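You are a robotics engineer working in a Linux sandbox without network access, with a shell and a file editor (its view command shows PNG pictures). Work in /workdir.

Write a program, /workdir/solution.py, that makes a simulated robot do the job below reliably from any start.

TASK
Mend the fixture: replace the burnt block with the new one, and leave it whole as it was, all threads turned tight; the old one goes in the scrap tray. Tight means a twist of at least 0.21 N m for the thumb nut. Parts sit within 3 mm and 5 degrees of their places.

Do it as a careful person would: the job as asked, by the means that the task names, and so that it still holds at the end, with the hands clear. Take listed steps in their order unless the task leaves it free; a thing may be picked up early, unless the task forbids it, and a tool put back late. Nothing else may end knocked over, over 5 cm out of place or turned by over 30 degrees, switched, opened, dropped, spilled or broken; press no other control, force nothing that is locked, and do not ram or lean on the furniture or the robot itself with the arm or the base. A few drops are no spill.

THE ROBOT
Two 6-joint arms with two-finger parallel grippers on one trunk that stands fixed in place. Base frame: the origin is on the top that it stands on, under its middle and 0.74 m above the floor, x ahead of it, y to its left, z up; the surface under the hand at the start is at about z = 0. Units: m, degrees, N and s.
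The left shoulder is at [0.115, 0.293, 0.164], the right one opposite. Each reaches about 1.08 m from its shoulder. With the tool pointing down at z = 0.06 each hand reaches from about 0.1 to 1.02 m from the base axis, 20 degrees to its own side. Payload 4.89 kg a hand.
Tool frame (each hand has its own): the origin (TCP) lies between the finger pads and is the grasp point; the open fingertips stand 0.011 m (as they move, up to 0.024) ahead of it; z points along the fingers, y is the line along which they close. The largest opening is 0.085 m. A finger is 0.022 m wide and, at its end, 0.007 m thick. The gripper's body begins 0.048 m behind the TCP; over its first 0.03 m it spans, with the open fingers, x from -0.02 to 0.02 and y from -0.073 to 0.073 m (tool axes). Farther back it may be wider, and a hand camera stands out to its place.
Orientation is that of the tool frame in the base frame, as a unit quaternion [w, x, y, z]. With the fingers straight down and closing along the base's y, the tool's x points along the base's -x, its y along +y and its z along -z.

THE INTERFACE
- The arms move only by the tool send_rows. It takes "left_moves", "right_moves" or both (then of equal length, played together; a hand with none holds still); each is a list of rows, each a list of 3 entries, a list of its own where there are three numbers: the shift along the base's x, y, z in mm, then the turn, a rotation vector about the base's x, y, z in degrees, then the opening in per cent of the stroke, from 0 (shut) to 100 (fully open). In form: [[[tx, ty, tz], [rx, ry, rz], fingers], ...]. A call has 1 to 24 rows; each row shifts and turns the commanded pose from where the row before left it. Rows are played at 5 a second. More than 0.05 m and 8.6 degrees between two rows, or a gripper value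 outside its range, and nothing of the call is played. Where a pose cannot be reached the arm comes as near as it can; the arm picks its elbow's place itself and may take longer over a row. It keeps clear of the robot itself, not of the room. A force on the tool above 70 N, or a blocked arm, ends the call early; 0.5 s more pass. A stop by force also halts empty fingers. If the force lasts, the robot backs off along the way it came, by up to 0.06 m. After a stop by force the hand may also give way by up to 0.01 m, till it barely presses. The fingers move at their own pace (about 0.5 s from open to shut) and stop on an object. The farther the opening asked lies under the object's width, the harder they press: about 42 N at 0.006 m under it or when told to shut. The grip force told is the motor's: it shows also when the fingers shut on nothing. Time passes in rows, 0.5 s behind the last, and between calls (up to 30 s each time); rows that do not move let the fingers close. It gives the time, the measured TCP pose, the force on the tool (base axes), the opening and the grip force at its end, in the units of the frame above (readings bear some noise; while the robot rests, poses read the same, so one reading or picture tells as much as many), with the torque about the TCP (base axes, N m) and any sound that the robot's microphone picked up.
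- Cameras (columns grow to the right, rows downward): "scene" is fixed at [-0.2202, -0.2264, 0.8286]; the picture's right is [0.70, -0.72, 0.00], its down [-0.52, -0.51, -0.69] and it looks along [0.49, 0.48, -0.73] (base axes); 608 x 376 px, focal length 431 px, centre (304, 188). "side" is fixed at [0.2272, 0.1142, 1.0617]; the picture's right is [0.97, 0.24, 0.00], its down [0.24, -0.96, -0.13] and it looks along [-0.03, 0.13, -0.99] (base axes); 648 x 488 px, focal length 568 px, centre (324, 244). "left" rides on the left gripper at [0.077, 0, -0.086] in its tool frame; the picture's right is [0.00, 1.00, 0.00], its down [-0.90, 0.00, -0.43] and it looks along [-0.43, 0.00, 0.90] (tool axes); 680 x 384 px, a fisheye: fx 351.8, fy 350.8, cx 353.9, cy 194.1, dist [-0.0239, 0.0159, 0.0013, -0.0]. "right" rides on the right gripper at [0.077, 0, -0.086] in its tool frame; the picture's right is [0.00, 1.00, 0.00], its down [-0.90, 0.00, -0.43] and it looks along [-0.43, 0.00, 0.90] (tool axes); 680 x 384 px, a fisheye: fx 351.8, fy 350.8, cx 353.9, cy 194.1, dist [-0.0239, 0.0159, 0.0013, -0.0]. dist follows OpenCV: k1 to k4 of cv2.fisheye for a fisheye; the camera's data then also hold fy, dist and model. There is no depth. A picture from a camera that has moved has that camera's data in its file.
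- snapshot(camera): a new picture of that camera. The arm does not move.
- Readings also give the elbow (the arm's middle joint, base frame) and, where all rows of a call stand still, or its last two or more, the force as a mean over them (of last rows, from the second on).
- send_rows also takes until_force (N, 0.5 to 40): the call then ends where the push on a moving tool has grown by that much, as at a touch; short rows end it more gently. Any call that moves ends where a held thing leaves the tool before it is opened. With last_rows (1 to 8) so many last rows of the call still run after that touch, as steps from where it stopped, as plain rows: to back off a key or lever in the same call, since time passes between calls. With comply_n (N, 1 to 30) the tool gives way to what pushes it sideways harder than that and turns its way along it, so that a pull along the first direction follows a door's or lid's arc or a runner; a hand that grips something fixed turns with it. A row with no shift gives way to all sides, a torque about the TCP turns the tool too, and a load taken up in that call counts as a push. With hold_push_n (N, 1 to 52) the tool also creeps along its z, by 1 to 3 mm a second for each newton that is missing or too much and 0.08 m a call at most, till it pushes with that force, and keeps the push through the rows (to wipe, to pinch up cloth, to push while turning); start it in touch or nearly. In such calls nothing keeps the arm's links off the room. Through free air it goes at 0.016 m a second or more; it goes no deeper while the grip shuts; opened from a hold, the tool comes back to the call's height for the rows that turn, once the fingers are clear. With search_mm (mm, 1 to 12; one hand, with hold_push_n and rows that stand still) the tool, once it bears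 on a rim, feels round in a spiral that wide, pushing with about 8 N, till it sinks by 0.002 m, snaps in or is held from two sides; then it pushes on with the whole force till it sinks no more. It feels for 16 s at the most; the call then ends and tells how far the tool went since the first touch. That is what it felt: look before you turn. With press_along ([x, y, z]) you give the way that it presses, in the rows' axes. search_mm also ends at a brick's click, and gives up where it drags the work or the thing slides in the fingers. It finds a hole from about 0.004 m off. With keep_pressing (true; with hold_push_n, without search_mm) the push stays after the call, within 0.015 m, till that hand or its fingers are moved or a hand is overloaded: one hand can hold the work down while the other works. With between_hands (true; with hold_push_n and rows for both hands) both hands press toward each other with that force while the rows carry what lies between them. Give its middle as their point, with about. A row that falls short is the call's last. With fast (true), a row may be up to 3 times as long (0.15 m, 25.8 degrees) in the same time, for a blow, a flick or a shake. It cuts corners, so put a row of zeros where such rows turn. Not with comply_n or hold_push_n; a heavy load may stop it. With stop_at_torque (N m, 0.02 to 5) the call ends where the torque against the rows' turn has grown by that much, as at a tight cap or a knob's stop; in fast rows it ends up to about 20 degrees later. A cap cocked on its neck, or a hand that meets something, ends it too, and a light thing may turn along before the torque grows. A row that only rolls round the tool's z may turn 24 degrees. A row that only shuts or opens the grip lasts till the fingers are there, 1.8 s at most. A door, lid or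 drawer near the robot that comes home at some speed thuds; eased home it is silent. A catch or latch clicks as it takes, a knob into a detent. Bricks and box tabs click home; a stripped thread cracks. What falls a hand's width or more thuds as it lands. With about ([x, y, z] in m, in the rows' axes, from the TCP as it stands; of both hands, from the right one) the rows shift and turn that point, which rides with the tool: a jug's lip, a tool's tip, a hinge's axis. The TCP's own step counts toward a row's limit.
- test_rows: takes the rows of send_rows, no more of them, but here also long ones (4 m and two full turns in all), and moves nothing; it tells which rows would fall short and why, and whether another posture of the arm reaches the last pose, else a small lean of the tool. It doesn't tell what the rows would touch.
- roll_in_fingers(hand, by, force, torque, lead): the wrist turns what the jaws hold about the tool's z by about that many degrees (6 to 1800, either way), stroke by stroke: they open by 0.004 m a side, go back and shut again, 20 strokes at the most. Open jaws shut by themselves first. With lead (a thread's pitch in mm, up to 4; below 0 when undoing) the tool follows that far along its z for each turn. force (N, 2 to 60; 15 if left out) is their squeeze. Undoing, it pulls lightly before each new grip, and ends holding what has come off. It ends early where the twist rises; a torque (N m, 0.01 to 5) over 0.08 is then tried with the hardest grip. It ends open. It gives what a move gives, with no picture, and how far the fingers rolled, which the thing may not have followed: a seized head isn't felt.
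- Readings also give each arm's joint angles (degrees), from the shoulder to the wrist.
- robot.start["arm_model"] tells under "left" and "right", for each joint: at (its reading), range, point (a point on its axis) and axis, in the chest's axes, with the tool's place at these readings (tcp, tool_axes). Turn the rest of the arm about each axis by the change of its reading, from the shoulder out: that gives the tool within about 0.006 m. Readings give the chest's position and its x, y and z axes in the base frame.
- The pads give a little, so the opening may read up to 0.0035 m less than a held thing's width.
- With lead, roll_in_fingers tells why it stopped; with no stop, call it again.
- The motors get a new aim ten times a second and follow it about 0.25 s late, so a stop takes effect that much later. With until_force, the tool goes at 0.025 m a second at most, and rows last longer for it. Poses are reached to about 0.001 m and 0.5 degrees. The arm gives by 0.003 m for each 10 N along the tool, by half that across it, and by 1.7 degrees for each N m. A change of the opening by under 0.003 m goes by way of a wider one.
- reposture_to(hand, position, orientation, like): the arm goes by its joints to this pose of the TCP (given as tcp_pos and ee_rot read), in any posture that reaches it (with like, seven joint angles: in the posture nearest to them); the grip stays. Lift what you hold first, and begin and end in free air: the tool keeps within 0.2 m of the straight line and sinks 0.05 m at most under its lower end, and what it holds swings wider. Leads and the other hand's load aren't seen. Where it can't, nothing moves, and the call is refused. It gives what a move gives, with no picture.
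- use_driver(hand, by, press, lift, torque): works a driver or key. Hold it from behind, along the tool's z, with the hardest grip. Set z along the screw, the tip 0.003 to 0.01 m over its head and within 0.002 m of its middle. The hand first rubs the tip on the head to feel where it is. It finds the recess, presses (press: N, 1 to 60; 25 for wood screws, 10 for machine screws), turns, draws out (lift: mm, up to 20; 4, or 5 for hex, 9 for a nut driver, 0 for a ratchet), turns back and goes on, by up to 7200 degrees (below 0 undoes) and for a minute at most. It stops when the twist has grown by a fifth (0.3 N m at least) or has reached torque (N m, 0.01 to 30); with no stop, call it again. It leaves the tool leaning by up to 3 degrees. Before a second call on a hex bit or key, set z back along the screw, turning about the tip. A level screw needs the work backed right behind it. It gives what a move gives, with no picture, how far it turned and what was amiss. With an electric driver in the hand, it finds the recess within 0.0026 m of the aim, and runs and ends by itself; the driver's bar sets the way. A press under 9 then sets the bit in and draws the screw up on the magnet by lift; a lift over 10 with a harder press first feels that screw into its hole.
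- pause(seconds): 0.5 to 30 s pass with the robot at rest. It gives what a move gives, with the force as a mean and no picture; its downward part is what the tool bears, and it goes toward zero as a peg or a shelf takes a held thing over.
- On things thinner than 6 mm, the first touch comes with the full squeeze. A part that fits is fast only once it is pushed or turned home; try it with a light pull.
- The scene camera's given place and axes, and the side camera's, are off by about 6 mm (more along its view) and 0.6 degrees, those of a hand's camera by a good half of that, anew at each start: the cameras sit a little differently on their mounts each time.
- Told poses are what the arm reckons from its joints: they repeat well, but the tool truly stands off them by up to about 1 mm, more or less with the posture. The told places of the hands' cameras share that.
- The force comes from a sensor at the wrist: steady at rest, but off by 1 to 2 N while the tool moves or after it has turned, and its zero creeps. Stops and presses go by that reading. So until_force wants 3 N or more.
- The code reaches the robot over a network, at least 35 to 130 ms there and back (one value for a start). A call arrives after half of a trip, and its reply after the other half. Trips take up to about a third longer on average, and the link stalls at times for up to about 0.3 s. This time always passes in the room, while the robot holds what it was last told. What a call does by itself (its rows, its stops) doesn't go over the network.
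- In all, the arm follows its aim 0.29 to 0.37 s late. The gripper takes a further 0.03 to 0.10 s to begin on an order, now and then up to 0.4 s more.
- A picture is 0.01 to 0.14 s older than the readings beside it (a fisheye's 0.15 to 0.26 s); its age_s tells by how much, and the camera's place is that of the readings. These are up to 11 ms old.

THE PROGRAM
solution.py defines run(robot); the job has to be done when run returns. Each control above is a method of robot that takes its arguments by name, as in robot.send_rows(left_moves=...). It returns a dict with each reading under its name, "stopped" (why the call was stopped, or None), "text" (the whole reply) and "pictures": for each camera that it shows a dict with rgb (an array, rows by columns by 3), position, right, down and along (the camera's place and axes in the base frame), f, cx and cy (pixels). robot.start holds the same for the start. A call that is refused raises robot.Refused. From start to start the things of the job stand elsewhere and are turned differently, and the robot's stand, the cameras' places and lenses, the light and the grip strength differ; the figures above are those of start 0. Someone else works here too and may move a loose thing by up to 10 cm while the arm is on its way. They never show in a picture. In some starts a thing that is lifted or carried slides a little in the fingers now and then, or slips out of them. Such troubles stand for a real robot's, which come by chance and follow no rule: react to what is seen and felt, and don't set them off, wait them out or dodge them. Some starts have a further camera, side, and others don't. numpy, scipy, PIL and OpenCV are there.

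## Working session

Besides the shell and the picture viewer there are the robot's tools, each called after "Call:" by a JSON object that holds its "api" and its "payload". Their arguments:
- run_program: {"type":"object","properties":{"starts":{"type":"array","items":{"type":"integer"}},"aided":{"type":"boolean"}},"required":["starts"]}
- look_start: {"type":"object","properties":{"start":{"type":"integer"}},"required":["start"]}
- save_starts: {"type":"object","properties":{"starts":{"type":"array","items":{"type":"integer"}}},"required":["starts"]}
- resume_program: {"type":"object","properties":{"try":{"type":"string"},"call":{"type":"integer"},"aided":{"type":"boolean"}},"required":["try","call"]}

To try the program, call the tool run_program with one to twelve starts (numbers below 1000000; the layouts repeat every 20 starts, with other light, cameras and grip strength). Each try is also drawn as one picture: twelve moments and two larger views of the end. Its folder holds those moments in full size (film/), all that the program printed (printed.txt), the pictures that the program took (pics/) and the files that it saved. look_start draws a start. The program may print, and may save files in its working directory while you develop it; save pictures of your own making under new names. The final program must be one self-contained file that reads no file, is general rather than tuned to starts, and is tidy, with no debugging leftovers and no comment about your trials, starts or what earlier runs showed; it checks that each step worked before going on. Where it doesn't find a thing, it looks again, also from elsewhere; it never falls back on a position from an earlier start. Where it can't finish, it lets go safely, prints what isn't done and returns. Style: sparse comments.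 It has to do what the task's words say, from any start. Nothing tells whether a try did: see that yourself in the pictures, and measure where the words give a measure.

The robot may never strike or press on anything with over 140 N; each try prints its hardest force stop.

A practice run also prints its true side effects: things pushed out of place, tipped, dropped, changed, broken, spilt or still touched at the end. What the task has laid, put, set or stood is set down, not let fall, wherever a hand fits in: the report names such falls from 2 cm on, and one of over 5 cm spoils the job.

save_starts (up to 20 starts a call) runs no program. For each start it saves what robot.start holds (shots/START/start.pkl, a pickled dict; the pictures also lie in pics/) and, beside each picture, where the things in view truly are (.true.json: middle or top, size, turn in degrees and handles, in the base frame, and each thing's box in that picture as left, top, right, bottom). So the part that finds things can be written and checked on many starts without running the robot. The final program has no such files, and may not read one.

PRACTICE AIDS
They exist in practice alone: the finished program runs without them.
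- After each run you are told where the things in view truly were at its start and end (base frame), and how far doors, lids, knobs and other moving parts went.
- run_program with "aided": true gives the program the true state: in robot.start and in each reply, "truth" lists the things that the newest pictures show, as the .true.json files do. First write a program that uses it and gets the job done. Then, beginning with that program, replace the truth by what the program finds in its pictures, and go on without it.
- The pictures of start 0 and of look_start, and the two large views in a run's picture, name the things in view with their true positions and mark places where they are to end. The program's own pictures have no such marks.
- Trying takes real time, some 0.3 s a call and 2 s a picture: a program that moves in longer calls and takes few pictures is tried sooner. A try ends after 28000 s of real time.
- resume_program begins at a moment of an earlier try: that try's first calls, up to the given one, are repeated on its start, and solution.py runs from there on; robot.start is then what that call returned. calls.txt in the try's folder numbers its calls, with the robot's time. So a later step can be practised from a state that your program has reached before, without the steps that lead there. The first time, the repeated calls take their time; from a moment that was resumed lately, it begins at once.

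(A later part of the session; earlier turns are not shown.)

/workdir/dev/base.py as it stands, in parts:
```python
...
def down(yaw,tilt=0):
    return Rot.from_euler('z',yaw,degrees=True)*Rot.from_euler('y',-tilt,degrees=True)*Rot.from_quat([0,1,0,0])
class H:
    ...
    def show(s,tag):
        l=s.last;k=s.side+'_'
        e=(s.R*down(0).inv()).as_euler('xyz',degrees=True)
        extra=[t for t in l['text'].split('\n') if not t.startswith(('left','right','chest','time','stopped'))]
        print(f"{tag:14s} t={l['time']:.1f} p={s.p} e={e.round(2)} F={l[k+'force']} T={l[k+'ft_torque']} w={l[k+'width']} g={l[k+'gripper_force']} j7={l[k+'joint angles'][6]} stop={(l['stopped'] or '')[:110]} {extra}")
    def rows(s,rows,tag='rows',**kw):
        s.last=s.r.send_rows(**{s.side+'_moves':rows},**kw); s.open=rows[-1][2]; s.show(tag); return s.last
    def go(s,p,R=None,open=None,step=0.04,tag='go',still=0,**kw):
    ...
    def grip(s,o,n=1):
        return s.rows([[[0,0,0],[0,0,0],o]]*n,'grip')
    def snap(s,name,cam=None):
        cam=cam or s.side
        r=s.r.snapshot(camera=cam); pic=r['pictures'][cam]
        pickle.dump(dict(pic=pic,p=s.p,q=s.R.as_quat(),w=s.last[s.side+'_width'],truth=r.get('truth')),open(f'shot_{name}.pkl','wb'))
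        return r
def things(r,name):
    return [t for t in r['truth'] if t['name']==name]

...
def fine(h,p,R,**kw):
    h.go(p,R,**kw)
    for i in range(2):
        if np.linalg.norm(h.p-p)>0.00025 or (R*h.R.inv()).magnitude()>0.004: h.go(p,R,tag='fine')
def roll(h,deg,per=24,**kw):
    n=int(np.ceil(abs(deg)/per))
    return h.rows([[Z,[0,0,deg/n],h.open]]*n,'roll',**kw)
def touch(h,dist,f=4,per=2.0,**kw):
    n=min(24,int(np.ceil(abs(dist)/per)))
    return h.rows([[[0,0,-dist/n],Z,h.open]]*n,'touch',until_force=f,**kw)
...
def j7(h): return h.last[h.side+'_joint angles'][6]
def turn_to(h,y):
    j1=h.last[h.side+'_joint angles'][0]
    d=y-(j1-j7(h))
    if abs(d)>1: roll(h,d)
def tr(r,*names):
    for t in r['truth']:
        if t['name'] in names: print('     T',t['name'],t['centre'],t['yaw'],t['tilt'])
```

View /workdir/v/m1.png

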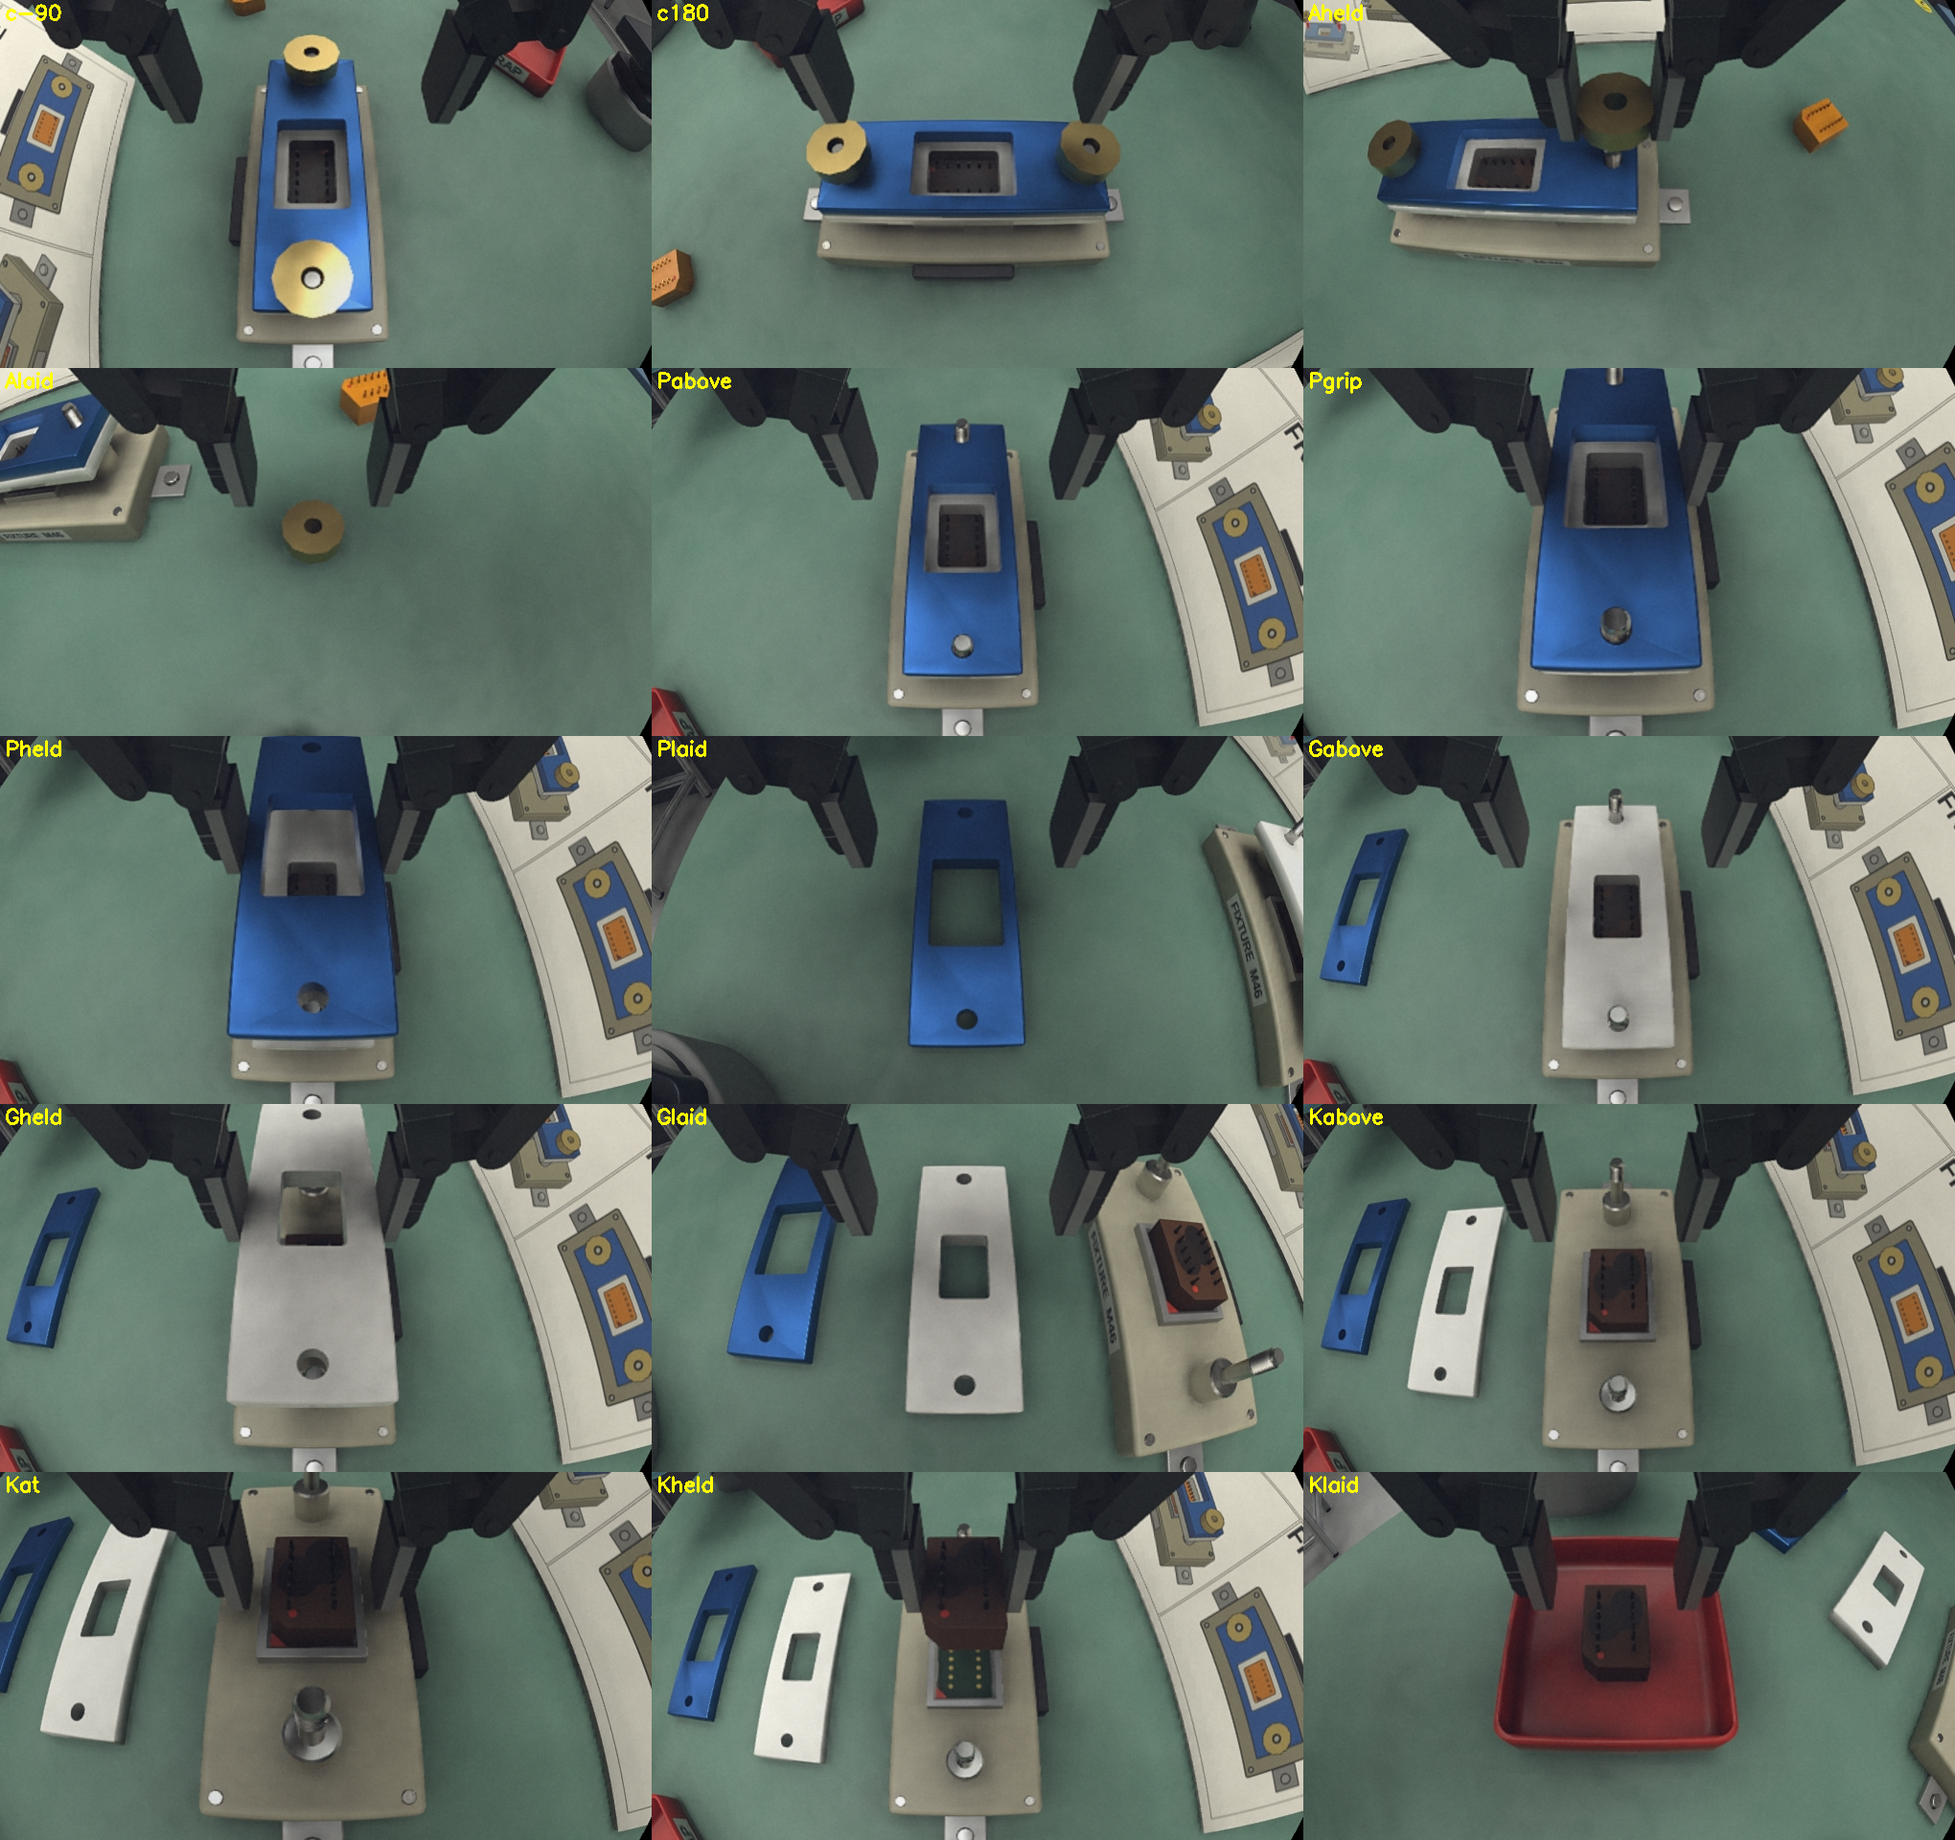

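View /workdir/v/m.png

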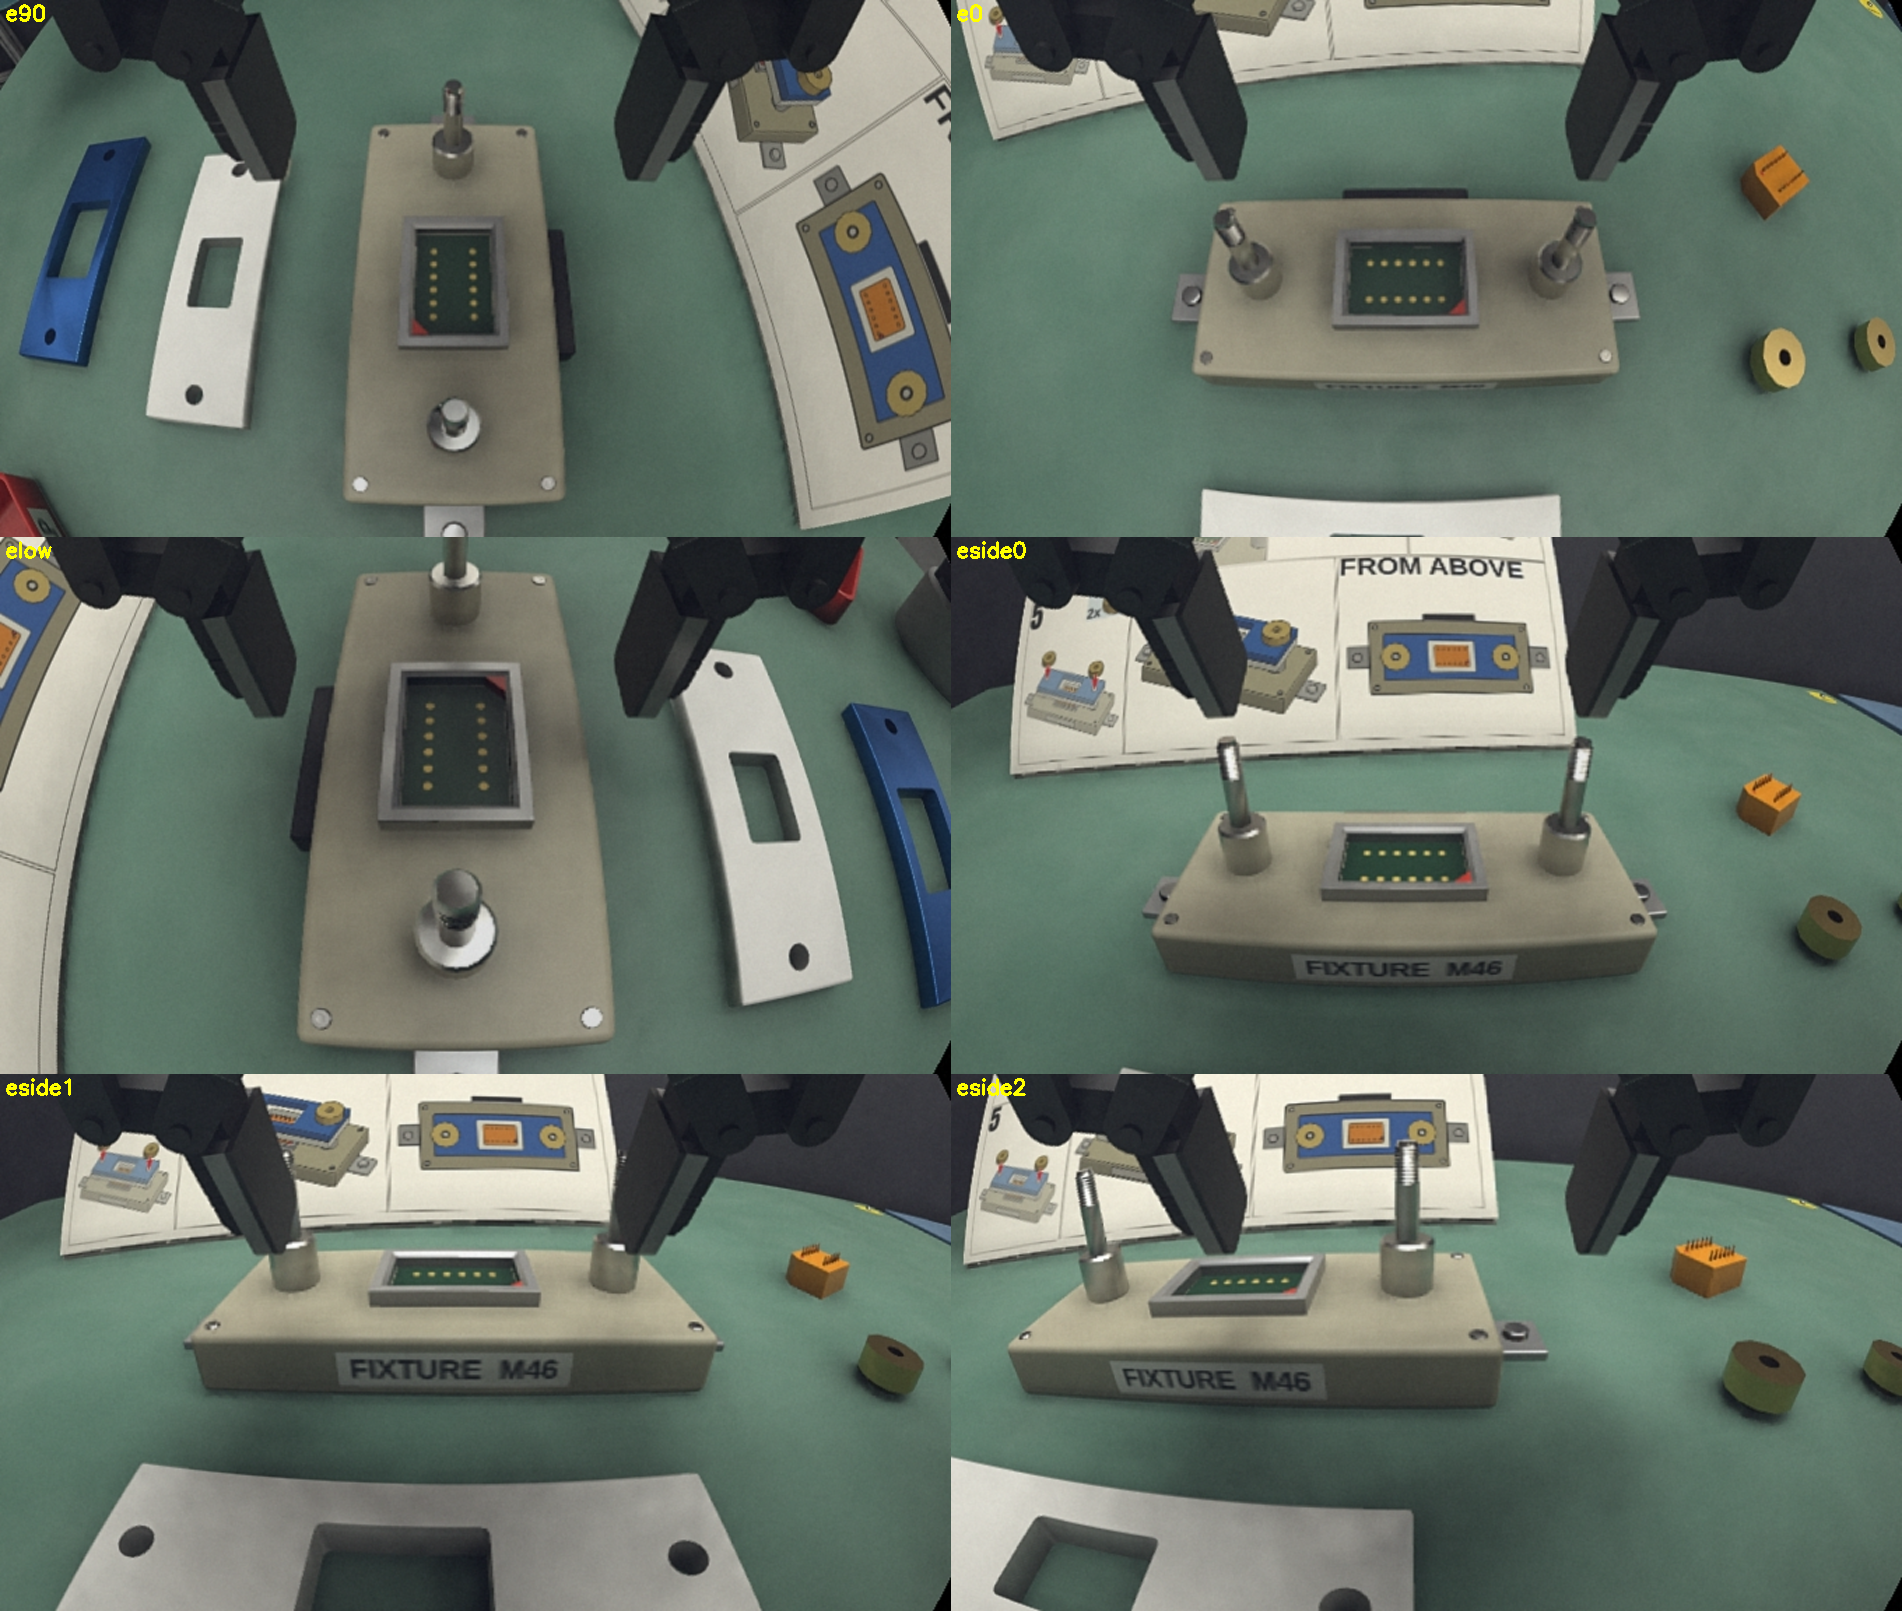

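```bash
cd /workdir; tail -2 runs/004*/calls.txt; python3 - <<'E'
s=open('dev/base.py').read()
a=s.index('        print(f"{tag:14s}'); b=s.index('    def rows')
s=s[:a]+'''        if tag in('go','fine') and not l['stopped'] and not extra: return
        f=lambda v,k=1,n=1:' '.join(f'{x*k:.{n}f}' for x in v)
        print(f"{tag} t{l['time']:.0f} p[{f(s.p,1000)}] e[{f(e)}] F[{f(l[k+'force'])}] T[{f(l[k+'ft_torque'],1,2)}] w{l[k+'width']*1000:.1f} g{l[k+'gripper_force']:.0f} {(l['stopped'] or '')[:75]} {extra or ''}")
'''+s[b:]
open('dev/base.py','w').write(s)
E
cat > dev/e4.py <<'E'
def still(h,n=3): return h.rows([[Z,Z,h.open]]*n,'still')
def play(h):
    p=h.p.copy(); R=h.R
    for d in ([1,0,0],[-1,0,0],[0,1,0],[0,-1,0]):
        h.rows([[(np.array(d)*0.3).tolist(),Z,h.open]]*14,f'side{d}',until_force=5)
        h.go(p,R)
def run(robot):
    h=H(robot,'right'); F=np.array([0.34,0.1,0]); B=np.array([0.409,-0.123,0])
    h.go(B+[0,0,0.12],down(118),open=55); h.go(B+[0,0,0.06]); h.snap('Nabove')
    fine(h,B+[0,0,0.032],down(118),step=0.015); h.grip(20,2); h.snap('Ngrip')
    h.go(B+[0,0,0.115]); h.go(F+[0,0,0.115],down(90)); fine(h,F+[0,0,0.066],down(90),step=0.015); tr(h.snap('Nheld'),'new block')
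    touch(h,10,5,per=1); play(h); touch(h,10,8,per=1); tr(h.last,'new block')
    h.go(F+[0,0,0.066]); fine(h,F+[0.003,0.002,0.066],down(90)); touch(h,14,5,per=1); h.snap('Nrim')
    h.rows([[Z,Z,h.open]]*5,'search',hold_push_n=10,search_mm=5); print(h.last['stopped']); tr(h.last,'new block')
    h.grip(55); h.go(F+[0,0,0.115],down(90)); tr(h.snap('Nlaid'),'new block')
    for tag,name,z,xy in (('G','guide plate',0.04,[0.23,0.1106]),('P','nest frame',0.05,[0.1307,0.1307])):
        h.go(xy+[0.115],down(90),open=80)
        fine(h,xy+[0.0228],down(90),step=0.02); h.grip(30,2); h.snap(tag+'grip2')
        h.go(xy+[0.105]); fine(h,F+[0,0,0.102],down(90)); tr(h.snap(tag+'held2'),name)
        if tag=='P':
            fine(h,F+[0.002,0.002,0.102],down(90)); touch(h,14,5,per=1)
            h.rows([[Z,Z,h.open]]*5,'search',hold_push_n=10,search_mm=5); print(h.last['stopped']); tr(h.last,name)
        else:
            touch(h,14,5,per=1); play(h)
        touch(h,40,8,per=2); tr(h.last,name)
        h.grip(80); h.go(F+[0,0,0.115],down(90)); tr(h.snap(tag+'laid2'),name)
    for tag,xy,N in (('A',[0.3,-0.081],F+[0,-0.058,0]),('B',[0.3,-0.1705],F+[0,0.058,0])):
        h.go(xy+[0.115],down(0),open=52)
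        fine(h,xy+[0.027],down(0),step=0.02); h.grip(20,2); h.snap(tag+'grip2')
        h.go(xy+[0.115]); h.go(N+[0,0,0.115]); fine(h,N+[0,0,0.105],down(0)); tr(h.snap(tag+'held2'),'thumb nut')
        if tag=='B':
            for dx in (0.004,0.003,0.002,0.0012):
                fine(h,N+[dx,0,0.105],down(0)); touch(h,14,5,per=1); h.go(h.p+[0,0,0.008])
            fine(h,N+[0,0,0.105],down(0))
        touch(h,14,5,per=1); tr(h.last,'thumb nut')
        if tag=='A':
            play(h); h.grip(48); tr(h.snap('Aloose'),'thumb nut'); turn_to(h,200); h.grip(20,2)
            for i in range(10):
                h.rows([[[0,0,-1.15],Z,20]])
                r=roll(h,-320,stop_at_torque=0.2); tr(h.last,'thumb nut')
                if r['stopped']: print(r['stopped']); break
                h.grip(48); roll(h,320); h.grip(20,2)
            still(h); h.grip(48); still(h); h.snap('Adown')
        else:
            h.last=robot.roll_in_fingers(hand='right',by=360,force=30,torque=0.3,lead=1.25); h.show('rif'); tr(h.last,'thumb nut')
        h.go(h.p+[0,0,0.04]); turn_to(h,0)
E
cat dev/base.py dev/e4.py > solution.py
```

```text
225 324.1 s snapshot
226 325.9 s send_rows
```

Call:
{"api": "resume_program", "payload": {"try": "004_start4", "call": 226, "aided": true}}

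```text
start 4: the program ran to its end; ended at 572 s after 147 calls; force stops 0; side effects: none; picture: runs/005_start4/film.png
truly, at the start (base frame, m): new block middle [0.409, -0.123, 0.012], turned 118.0 degrees; guide plate middle [0.34, 0.1, 0.045], turned -90.0 degrees; nest frame middle [0.34, 0.1, 0.055], turned -90.0 degrees; thumb nut middle [0.34, 0.158, 0.068], turned -90.0 degrees; thumb nut middle [0.34, 0.042, 0.068], turned -90.0 degrees; burnt block middle [0.34, 0.1, 0.034], turned -90.0 degrees; head scrap top [0.134, -0.072, 0.004], turned 139.0 degrees; fixture leaflet middle [0.573, 0.201, 0.133], turned -85.0 degrees
truly, at the end (base frame, m): new block middle [0.341, 0.101, 0.036], turned 90.0 degrees; guide plate middle [0.23, 0.111, 0.005], turned -90.0 degrees; nest frame middle [0.34, 0.101, 0.045], turned -90.0 degrees; thumb nut middle [0.34, 0.158, 0.074], turned -158.0 degrees; thumb nut middle [0.34, 0.042, 0.075], turned -62.0 degrees; burnt block middle [0.133, -0.072, 0.016], turned -41.0 degrees; head scrap top [0.134, -0.072, 0.004], turned 139.0 degrees; fixture leaflet middle [0.573, 0.201, 0.133], turned -85.0 degrees; scrap tray middle [0.134, -0.072, 0.013], turned 139.0 degrees
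.02 0.00] w40.7 g0  
     T thumb nut [0.3, -0.171, 0.008] -157.0 0
     T thumb nut [0.34, 0.042, 0.075] -158.0 0
roll t481 p[340.1 42.6 93.6] e[0.0 0.0 -159.7] F[-2.4 4.4 2.2] T[-0.52 -0.30 -0.13] w40.7 g0  
grip t482 p[340.1 42.6 93.8] e[0.0 0.0 -159.7] F[-2.7 4.0 2.9] T[-0.50 -0.33 -0.10] w30.0 g36  
rows t483 p[340.1 42.6 93.8] e[0.0 0.0 -159.7] F[-2.9 3.7 5.0] T[-0.50 -0.30 -0.10] w30.0 g36  
roll t488 p[339.9 42.3 93.0] e[0.2 -0.0 -64.1] F[3.8 -7.0 -4.2] T[0.83 0.47 0.18] w30.0 g35 stopped in row 13 (right hand): the torque grew by the amount asked; the co 
     T thumb nut [0.3, -0.171, 0.008] -157.0 0
     T thumb nut [0.34, 0.042, 0.075] -62.0 0
stopped in row 13 (right hand): the torque grew by the amount asked; the commanded pose is now the measured one
still t490 p[339.9 42.3 93.0] e[0.2 -0.0 -63.8] F[3.3 -6.4 -4.2] T[0.73 0.39 0.17] w30.0 g36  
grip t491 p[339.9 42.3 93.0] e[0.2 -0.0 -63.8] F[3.7 -6.7 -4.0] T[0.77 0.43 0.18] w40.7 g0  
still t492 p[339.9 42.3 92.9] e[0.2 -0.0 -63.8] F[3.5 -6.6 -4.0] T[0.76 0.41 0.20] w40.7 g0  
roll t495 p[339.9 42.5 133.0] e[0.2 -0.1 0.1] F[2.4 -4.2 -3.4] T[0.48 0.28 0.13] w40.7 g0  
grip t502 p[299.8 -170.5 26.8] e[-0.3 -0.0 -0.2] F[2.5 -4.6 -2.9] T[0.51 0.27 0.13] w27.8 g35  
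     T thumb nut [0.341, 0.157, 0.087] -157.0 1
     T thumb nut [0.34, 0.042, 0.075] -62.0 0
touch t514 p[343.4 158.1 98.9] e[0.3 -0.0 0.2] F[0.1 -0.3 0.7] T[0.03 0.00 0.01] w27.8 g36 stopped in row 10 (right hand): the force on the tool changed by as much as 
touch t520 p[343.4 157.7 98.8] e[-0.2 0.1 0.2] F[0.1 -0.2 0.4] T[0.04 0.00 -0.01] w27.8 g35 stopped in row 8 (right hand): the force on the tool changed by as much as  
touch t527 p[341.7 157.7 99.0] e[0.3 -0.0 0.2] F[0.4 0.4 0.5] T[-0.01 0.06 0.02] w27.8 g36 stopped in row 10 (right hand): the force on the tool changed by as much as 
touch t534 p[341.9 158.7 99.0] e[0.3 -0.0 0.2] F[0.0 0.1 0.7] T[-0.01 0.03 0.00] w27.8 g36 stopped in row 10 (right hand): the force on the tool changed by as much as 
touch t540 p[338.8 158.3 94.2] e[0.3 0.1 -0.3] F[-0.1 0.2 0.4] T[0.04 0.12 0.00] w27.8 g36 stopped in row 13 (right hand): the force on the tool changed by as much as 
     T thumb nut [0.34, 0.158, 0.075] -158.0 0
     T thumb nut [0.34, 0.042, 0.075] -62.0 0
rif t570 p[341.8 158.0 92.4] e[0.3 -0.2 0.1] F[-0.6 -0.1 -0.3] T[0.01 -0.07 -0.02] w42.2 g0  ['fingers rolled: 360.0', 'strokes: 4']
     T thumb nut [0.34, 0.158, 0.074] -158.0 0
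     T thumb nut [0.34, 0.042, 0.075] -62.0 0
```

```bash
cd /workdir; cat runs/005*/printed.txt
```

```text
grip t335 p[408.6 -122.7 31.8] e[0.0 0.0 118.2] F[0.1 -0.1 -0.1] T[0.02 0.02 0.00] w30.0 g36  
     T new block [0.34, 0.099, 0.046] 90.0 0
touch t344 p[340.2 100.1 58.5] e[-0.1 -0.1 90.0] F[-0.2 -0.2 0.5] T[0.02 0.00 0.02] w30.0 g36 stopped in row 10 (right hand): the force on the tool changed by as much as 
side[1, 0, 0] t346 p[341.4 99.6 59.5] e[-0.1 -0.1 90.0] F[-0.5 -0.2 0.5] T[-0.03 0.02 0.00] w30.0 g37 stopped in row 8 (right hand): the force on the tool changed by as much as  
side[-1, 0, 0] t349 p[339.7 100.2 58.7] e[-0.2 0.0 90.1] F[1.0 -0.1 0.1] T[0.08 -0.07 0.02] w30.0 g36 stopped in row 10 (right hand): the force on the tool changed by as much as 
side[0, 1, 0] t353 p[340.0 101.0 58.3] e[0.2 0.4 90.2] F[0.1 -0.4 0.4] T[-0.05 -0.05 -0.01] w30.0 g36 stopped in row 9 (right hand): the force on the tool changed by as much as  
side[0, -1, 0] t356 p[340.3 99.9 58.8] e[-0.2 -0.5 90.1] F[0.1 1.1 2.1] T[-0.01 0.04 -0.03] w30.0 g35 stopped in row 8 (right hand): the force on the tool changed by as much as  
touch t358 p[340.3 100.3 58.6] e[0.0 0.2 90.1] F[0.5 1.0 1.8] T[-0.07 0.02 0.03] w30.0 g36 stopped in row 5 (right hand): the force on the tool changed by as much as  
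     T new block [0.34, 0.1, 0.038] 90.0 0
touch t365 p[343.1 101.6 60.0] e[-0.2 0.0 90.2] F[0.2 -0.2 1.0] T[0.05 -0.02 0.01] w30.0 g35 stopped in row 10 (right hand): the force on the tool changed by as much as 
search t376 p[340.4 101.7 57.5] e[0.8 1.9 90.0] F[-0.3 -1.6 1.5] T[-0.04 -0.03 0.01] w30.0 g36 stopped in row 5 (right hand): it sank and bears again, or is held from two ['the right tool went since the first touch: [-0.0022, 0.0001, -0.0024]']
stopped in row 5 (right hand): it sank and bears again, or is held from two sides; the commanded pose is now the measured one
     T new block [0.34, 0.101, 0.037] 90.0 2
grip t377 p[340.1 101.7 57.2] e[0.7 1.7 90.0] F[-0.2 0.3 -0.3] T[-0.04 -0.01 0.00] w46.6 g0  
     T new block [0.341, 0.101, 0.036] 90.0 6
grip t385 p[230.2 110.4 22.9] e[0.0 -0.3 90.0] F[0.1 -0.1 0.5] T[0.04 0.02 0.00] w50.0 g36  
go t387 p[230.6 110.4 104.5] e[0.0 -0.2 90.0] F[-0.1 0.0 -0.7] T[0.00 -0.01 -0.03] w25.5 g0 stopped in row 1 (right hand): the held thing left the tool; the commanded  
     T guide plate [0.23, 0.111, 0.005] -90.0 0
touch t393 p[339.7 100.3 88.3] e[0.2 0.3 90.0] F[0.3 -0.1 0.4] T[0.01 0.02 0.04] w25.5 g0  
side[1, 0, 0] t397 p[344.0 100.4 88.0] e[0.2 0.3 90.0] F[-0.3 -0.1 0.1] T[0.02 -0.03 0.00] w25.5 g0  
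side[-1, 0, 0] t401 p[335.5 100.2 88.1] e[0.2 0.3 90.0] F[-0.3 -0.4 -0.2] T[0.05 -0.06 0.04] w25.5 g0  
side[0, 1, 0] t406 p[339.5 104.5 88.8] e[0.2 0.3 90.0] F[1.0 0.1 0.5] T[-0.01 0.13 0.00] w25.5 g0  
side[0, -1, 0] t410 p[339.8 96.2 87.7] e[0.2 0.3 90.0] F[-0.8 -0.4 0.0] T[0.05 -0.12 0.02] w25.5 g0  
touch t415 p[340.4 99.9 63.8] e[-0.2 0.3 89.9] F[0.0 -0.2 1.7] T[0.06 0.02 -0.01] w25.5 g0 stopped in row 16 (right hand): the force on the tool changed by as much as 
     T guide plate [0.23, 0.111, 0.005] -90.0 0
grip t417 p[339.6 100.1 63.8] e[-0.2 0.3 89.9] F[0.6 -0.2 0.3] T[0.07 0.08 -0.02] w67.7 g0  
     T guide plate [0.23, 0.111, 0.005] -90.0 0
grip t426 p[130.5 130.8 22.6] e[-0.2 0.1 90.1] F[0.4 0.4 0.2] T[0.01 0.06 0.01] w50.0 g36  
     T nest frame [0.34, 0.1, 0.084] -90.0 0
touch t437 p[342.2 102.2 94.6] e[0.0 0.2 90.0] F[0.1 0.0 0.5] T[-0.07 0.04 0.01] w50.0 g36 stopped in row 11 (right hand): the force on the tool changed by as much as 
search t444 p[339.8 99.9 62.4] e[-0.3 -1.3 89.8] F[-0.3 -0.9 0.2] T[0.12 -0.05 0.03] w50.0 g36 stopped in row 5 (right hand): it sank and bears again, or is held from two ['the right tool went since the first touch: [-0.0023, -0.0024, -0.0321]']
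stopped in row 5 (right hand): it sank and bears again, or is held from two sides; the commanded pose is now the measured one
     T nest frame [0.34, 0.101, 0.045] -90.0 0
touch t445 p[339.9 100.0 62.4] e[-0.2 -1.4 89.8] F[0.1 0.3 -0.6] T[-0.05 -0.02 0.00] w50.0 g36 stopped in row 4 (right hand): the force on the tool changed by as much as  
     T nest frame [0.34, 0.101, 0.045] -90.0 0
grip t446 p[339.9 100.0 62.3] e[-0.2 -1.4 89.8] F[0.2 0.0 -0.7] T[0.02 0.06 -0.02] w68.4 g0  
     T nest frame [0.34, 0.101, 0.045] -90.0 0
grip t456 p[300.4 -81.6 26.8] e[-0.3 0.2 0.1] F[1.8 -2.9 -2.7] T[0.35 0.25 0.04] w28.1 g34  
     T thumb nut [0.3, -0.171, 0.008] -157.0 0
     T thumb nut [0.34, 0.042, 0.086] -158.0 2
touch t465 p[339.9 42.5 93.8] e[0.1 0.0 -0.3] F[0.4 -0.4 0.4] T[0.15 0.03 -0.05] w27.8 g34 stopped in row 13 (right hand): the force on the tool changed by as much as 
     T thumb nut [0.3, -0.171, 0.008] -157.0 0
     T thumb nut [0.34, 0.042, 0.075] -158.0 0
side[1, 0, 0] t467 p[339.9 42.5 93.8] e[0.0 0.0 -0.3] F[-0.5 0.0 -0.5] T[0.07 0.05 0.02] w27.8 g34 stopped in row 8 (right hand): the force on the tool changed by as much as  
side[-1, 0, 0] t470 p[339.9 42.5 93.8] e[0.1 0.0 -0.3] F[0.7 0.7 -0.2] T[0.05 0.03 0.02] w27.8 g34 stopped in row 6 (right hand): the force on the tool changed by as much as  
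side[0, 1, 0] t473 p[339.9 42.5 93.8] e[0.0 0.0 -0.3] F[0.2 -1.3 0.4] T[0.04 0.03 -0.01] w27.8 g34 stopped in row 6 (right hand): the force on the tool changed by as much as  
side[0, -1, 0] t476 p[339.9 42.5 93.8] e[0.0 0.0 -0.3] F[0.1 -0.1 -0.2] T[0.12 0.02 -0.01] w27.8 g34 stopped in row 7 (right hand): the force on the tool changed by as much as  
grip t478 p[339.9 42.5 93.8] e[0.0 0.0 -0.3] F[-0.2 0.3 -0.2] T[-0.04 -0.02 0.00] w40.7 g0  
     T thumb nut [0.3, -0.171, 0.008] -157.0 0
     T thumb nut [0.34, 0.042, 0.075] -158.0 0
roll t481 p[340.1 42.6 93.6] e[0.0 0.0 -159.7] F[-2.4 4.4 2.2] T[-0.52 -0.30 -0.13] w40.7 g0  
grip t482 p[340.1 42.6 93.8] e[0.0 0.0 -159.7] F[-2.7 4.0 2.9] T[-0.50 -0.33 -0.10] w30.0 g36  
rows t483 p[340.1 42.6 93.8] e[0.0 0.0 -159.7] F[-2.9 3.7 5.0] T[-0.50 -0.30 -0.10] w30.0 g36  
roll t488 p[339.9 42.3 93.0] e[0.2 -0.0 -64.1] F[3.8 -7.0 -4.2] T[0.83 0.47 0.18] w30.0 g35 stopped in row 13 (right hand): the torque grew by the amount asked; the co 
     T thumb nut [0.3, -0.171, 0.008] -157.0 0
     T thumb nut [0.34, 0.042, 0.075] -62.0 0
stopped in row 13 (right hand): the torque grew by the amount asked; the commanded pose is now the measured one
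still t490 p[339.9 42.3 93.0] e[0.2 -0.0 -63.8] F[3.3 -6.4 -4.2] T[0.73 0.39 0.17] w30.0 g36  
grip t491 p[339.9 42.3 93.0] e[0.2 -0.0 -63.8] F[3.7 -6.7 -4.0] T[0.77 0.43 0.18] w40.7 g0  
still t492 p[339.9 42.3 92.9] e[0.2 -0.0 -63.8] F[3.5 -6.6 -4.0] T[0.76 0.41 0.20] w40.7 g0  
roll t495 p[339.9 42.5 133.0] e[0.2 -0.1 0.1] F[2.4 -4.2 -3.4] T[0.48 0.28 0.13] w40.7 g0  
grip t502 p[299.8 -170.5 26.8] e[-0.3 -0.0 -0.2] F[2.5 -4.6 -2.9] T[0.51 0.27 0.13] w27.8 g35  
     T thumb nut [0.341, 0.157, 0.087] -157.0 1
     T thumb nut [0.34, 0.042, 0.075] -62.0 0
touch t514 p[343.4 158.1 98.9] e[0.3 -0.0 0.2] F[0.1 -0.3 0.7] T[0.03 0.00 0.01] w27.8 g36 stopped in row 10 (right hand): the force on the tool changed by as much as 
touch t520 p[343.4 157.7 98.8] e[-0.2 0.1 0.2] F[0.1 -0.2 0.4] T[0.04 0.00 -0.01] w27.8 g35 stopped in row 8 (right hand): the force on the tool changed by as much as  
touch t527 p[341.7 157.7 99.0] e[0.3 -0.0 0.2] F[0.4 0.4 0.5] T[-0.01 0.06 0.02] w27.8 g36 stopped in row 10 (right hand): the force on the tool changed by as much as 
touch t534 p[341.9 158.7 99.0] e[0.3 -0.0 0.2] F[0.0 0.1 0.7] T[-0.01 0.03 0.00] w27.8 g36 stopped in row 10 (right hand): the force on the tool changed by as much as 
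touch t540 p[338.8 158.3 94.2] e[0.3 0.1 -0.3] F[-0.1 0.2 0.4] T[0.04 0.12 0.00] w27.8 g36 stopped in row 13 (right hand): the force on the tool changed by as much as 
     T thumb nut [0.34, 0.158, 0.075] -158.0 0
     T thumb nut [0.34, 0.042, 0.075] -62.0 0
rif t570 p[341.8 158.0 92.4] e[0.3 -0.2 0.1] F[-0.6 -0.1 -0.3] T[0.01 -0.07 -0.02] w42.2 g0  ['fingers rolled: 360.0', 'strokes: 4']
     T thumb nut [0.34, 0.158, 0.074] -158.0 0
     T thumb nut [0.34, 0.042, 0.075] -62.0 0
```

```bash
cd /workdir; cat > dev/e5.py <<'E'
def test(h,p,y,via=0.2):
    j1=h.last[h.side+'_joint angles'][0]; y0=j1-j7(h)
    a=np.array([p[0],p[1],via])
    r=h.r.test_rows(**{h.side+'_moves':[[((a-h.p)*1000).tolist(),[0,0,y-y0],50],[[0,0,(p[2]-via)*1000],Z,50]]})
    return r
def run(robot):
    h=H(robot,'right'); l=H(robot,'left'); st=robot.start
    F=np.array(things(st,'nest frame')[0]['centre']); F[2]=0
    b=things(st,'new block')[0]; B=np.array(b['centre']); B[2]=0
    T=np.array(things(st,'head scrap')[0]['top'])
    l.go([l.p[0],l.p[1],0.48],step=0.048); l.go([0.58,0.33,0.48],step=0.048)
    h.last=l.last
    h.go([h.p[0],h.p[1],0.38],step=0.048)
    for i,y in enumerate((-0.2,0.0,0.16)):
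        h.go([0.28,y,0.36],down(0,-15),step=0.048,still=1); h.snap(f's{i}')
    h.go(F+[0,0,0.2],down(0),step=0.048)
    for y in (-90,0,90,180):
        r=test(h,T+[0,0,0.032],y); print('tray',y,{k:v for k,v in r.items() if k not in('truth','text','pictures')})
    for y in (b['yaw']-360,b['yaw']-180,b['yaw'],b['yaw']+180,b['yaw']+360):
        if -130<y<240:
            r=test(h,B+[0,0,0.03],y); print('block',y,r['text'])
    for y in (-90,0,90,180):
        turn_to(h,y); h.go(F+[0,0,0.125],down(y),still=1); h.snap(f'c{y}')
    turn_to(h,0); h.go(F+[0,0,0.16]); h.go(B+[0,0,0.16]); h.go(B+[0,0,0.10],still=1); h.snap('b')
E
cat dev/base.py dev/e5.py > solution.py
```

```text
(no output)
```

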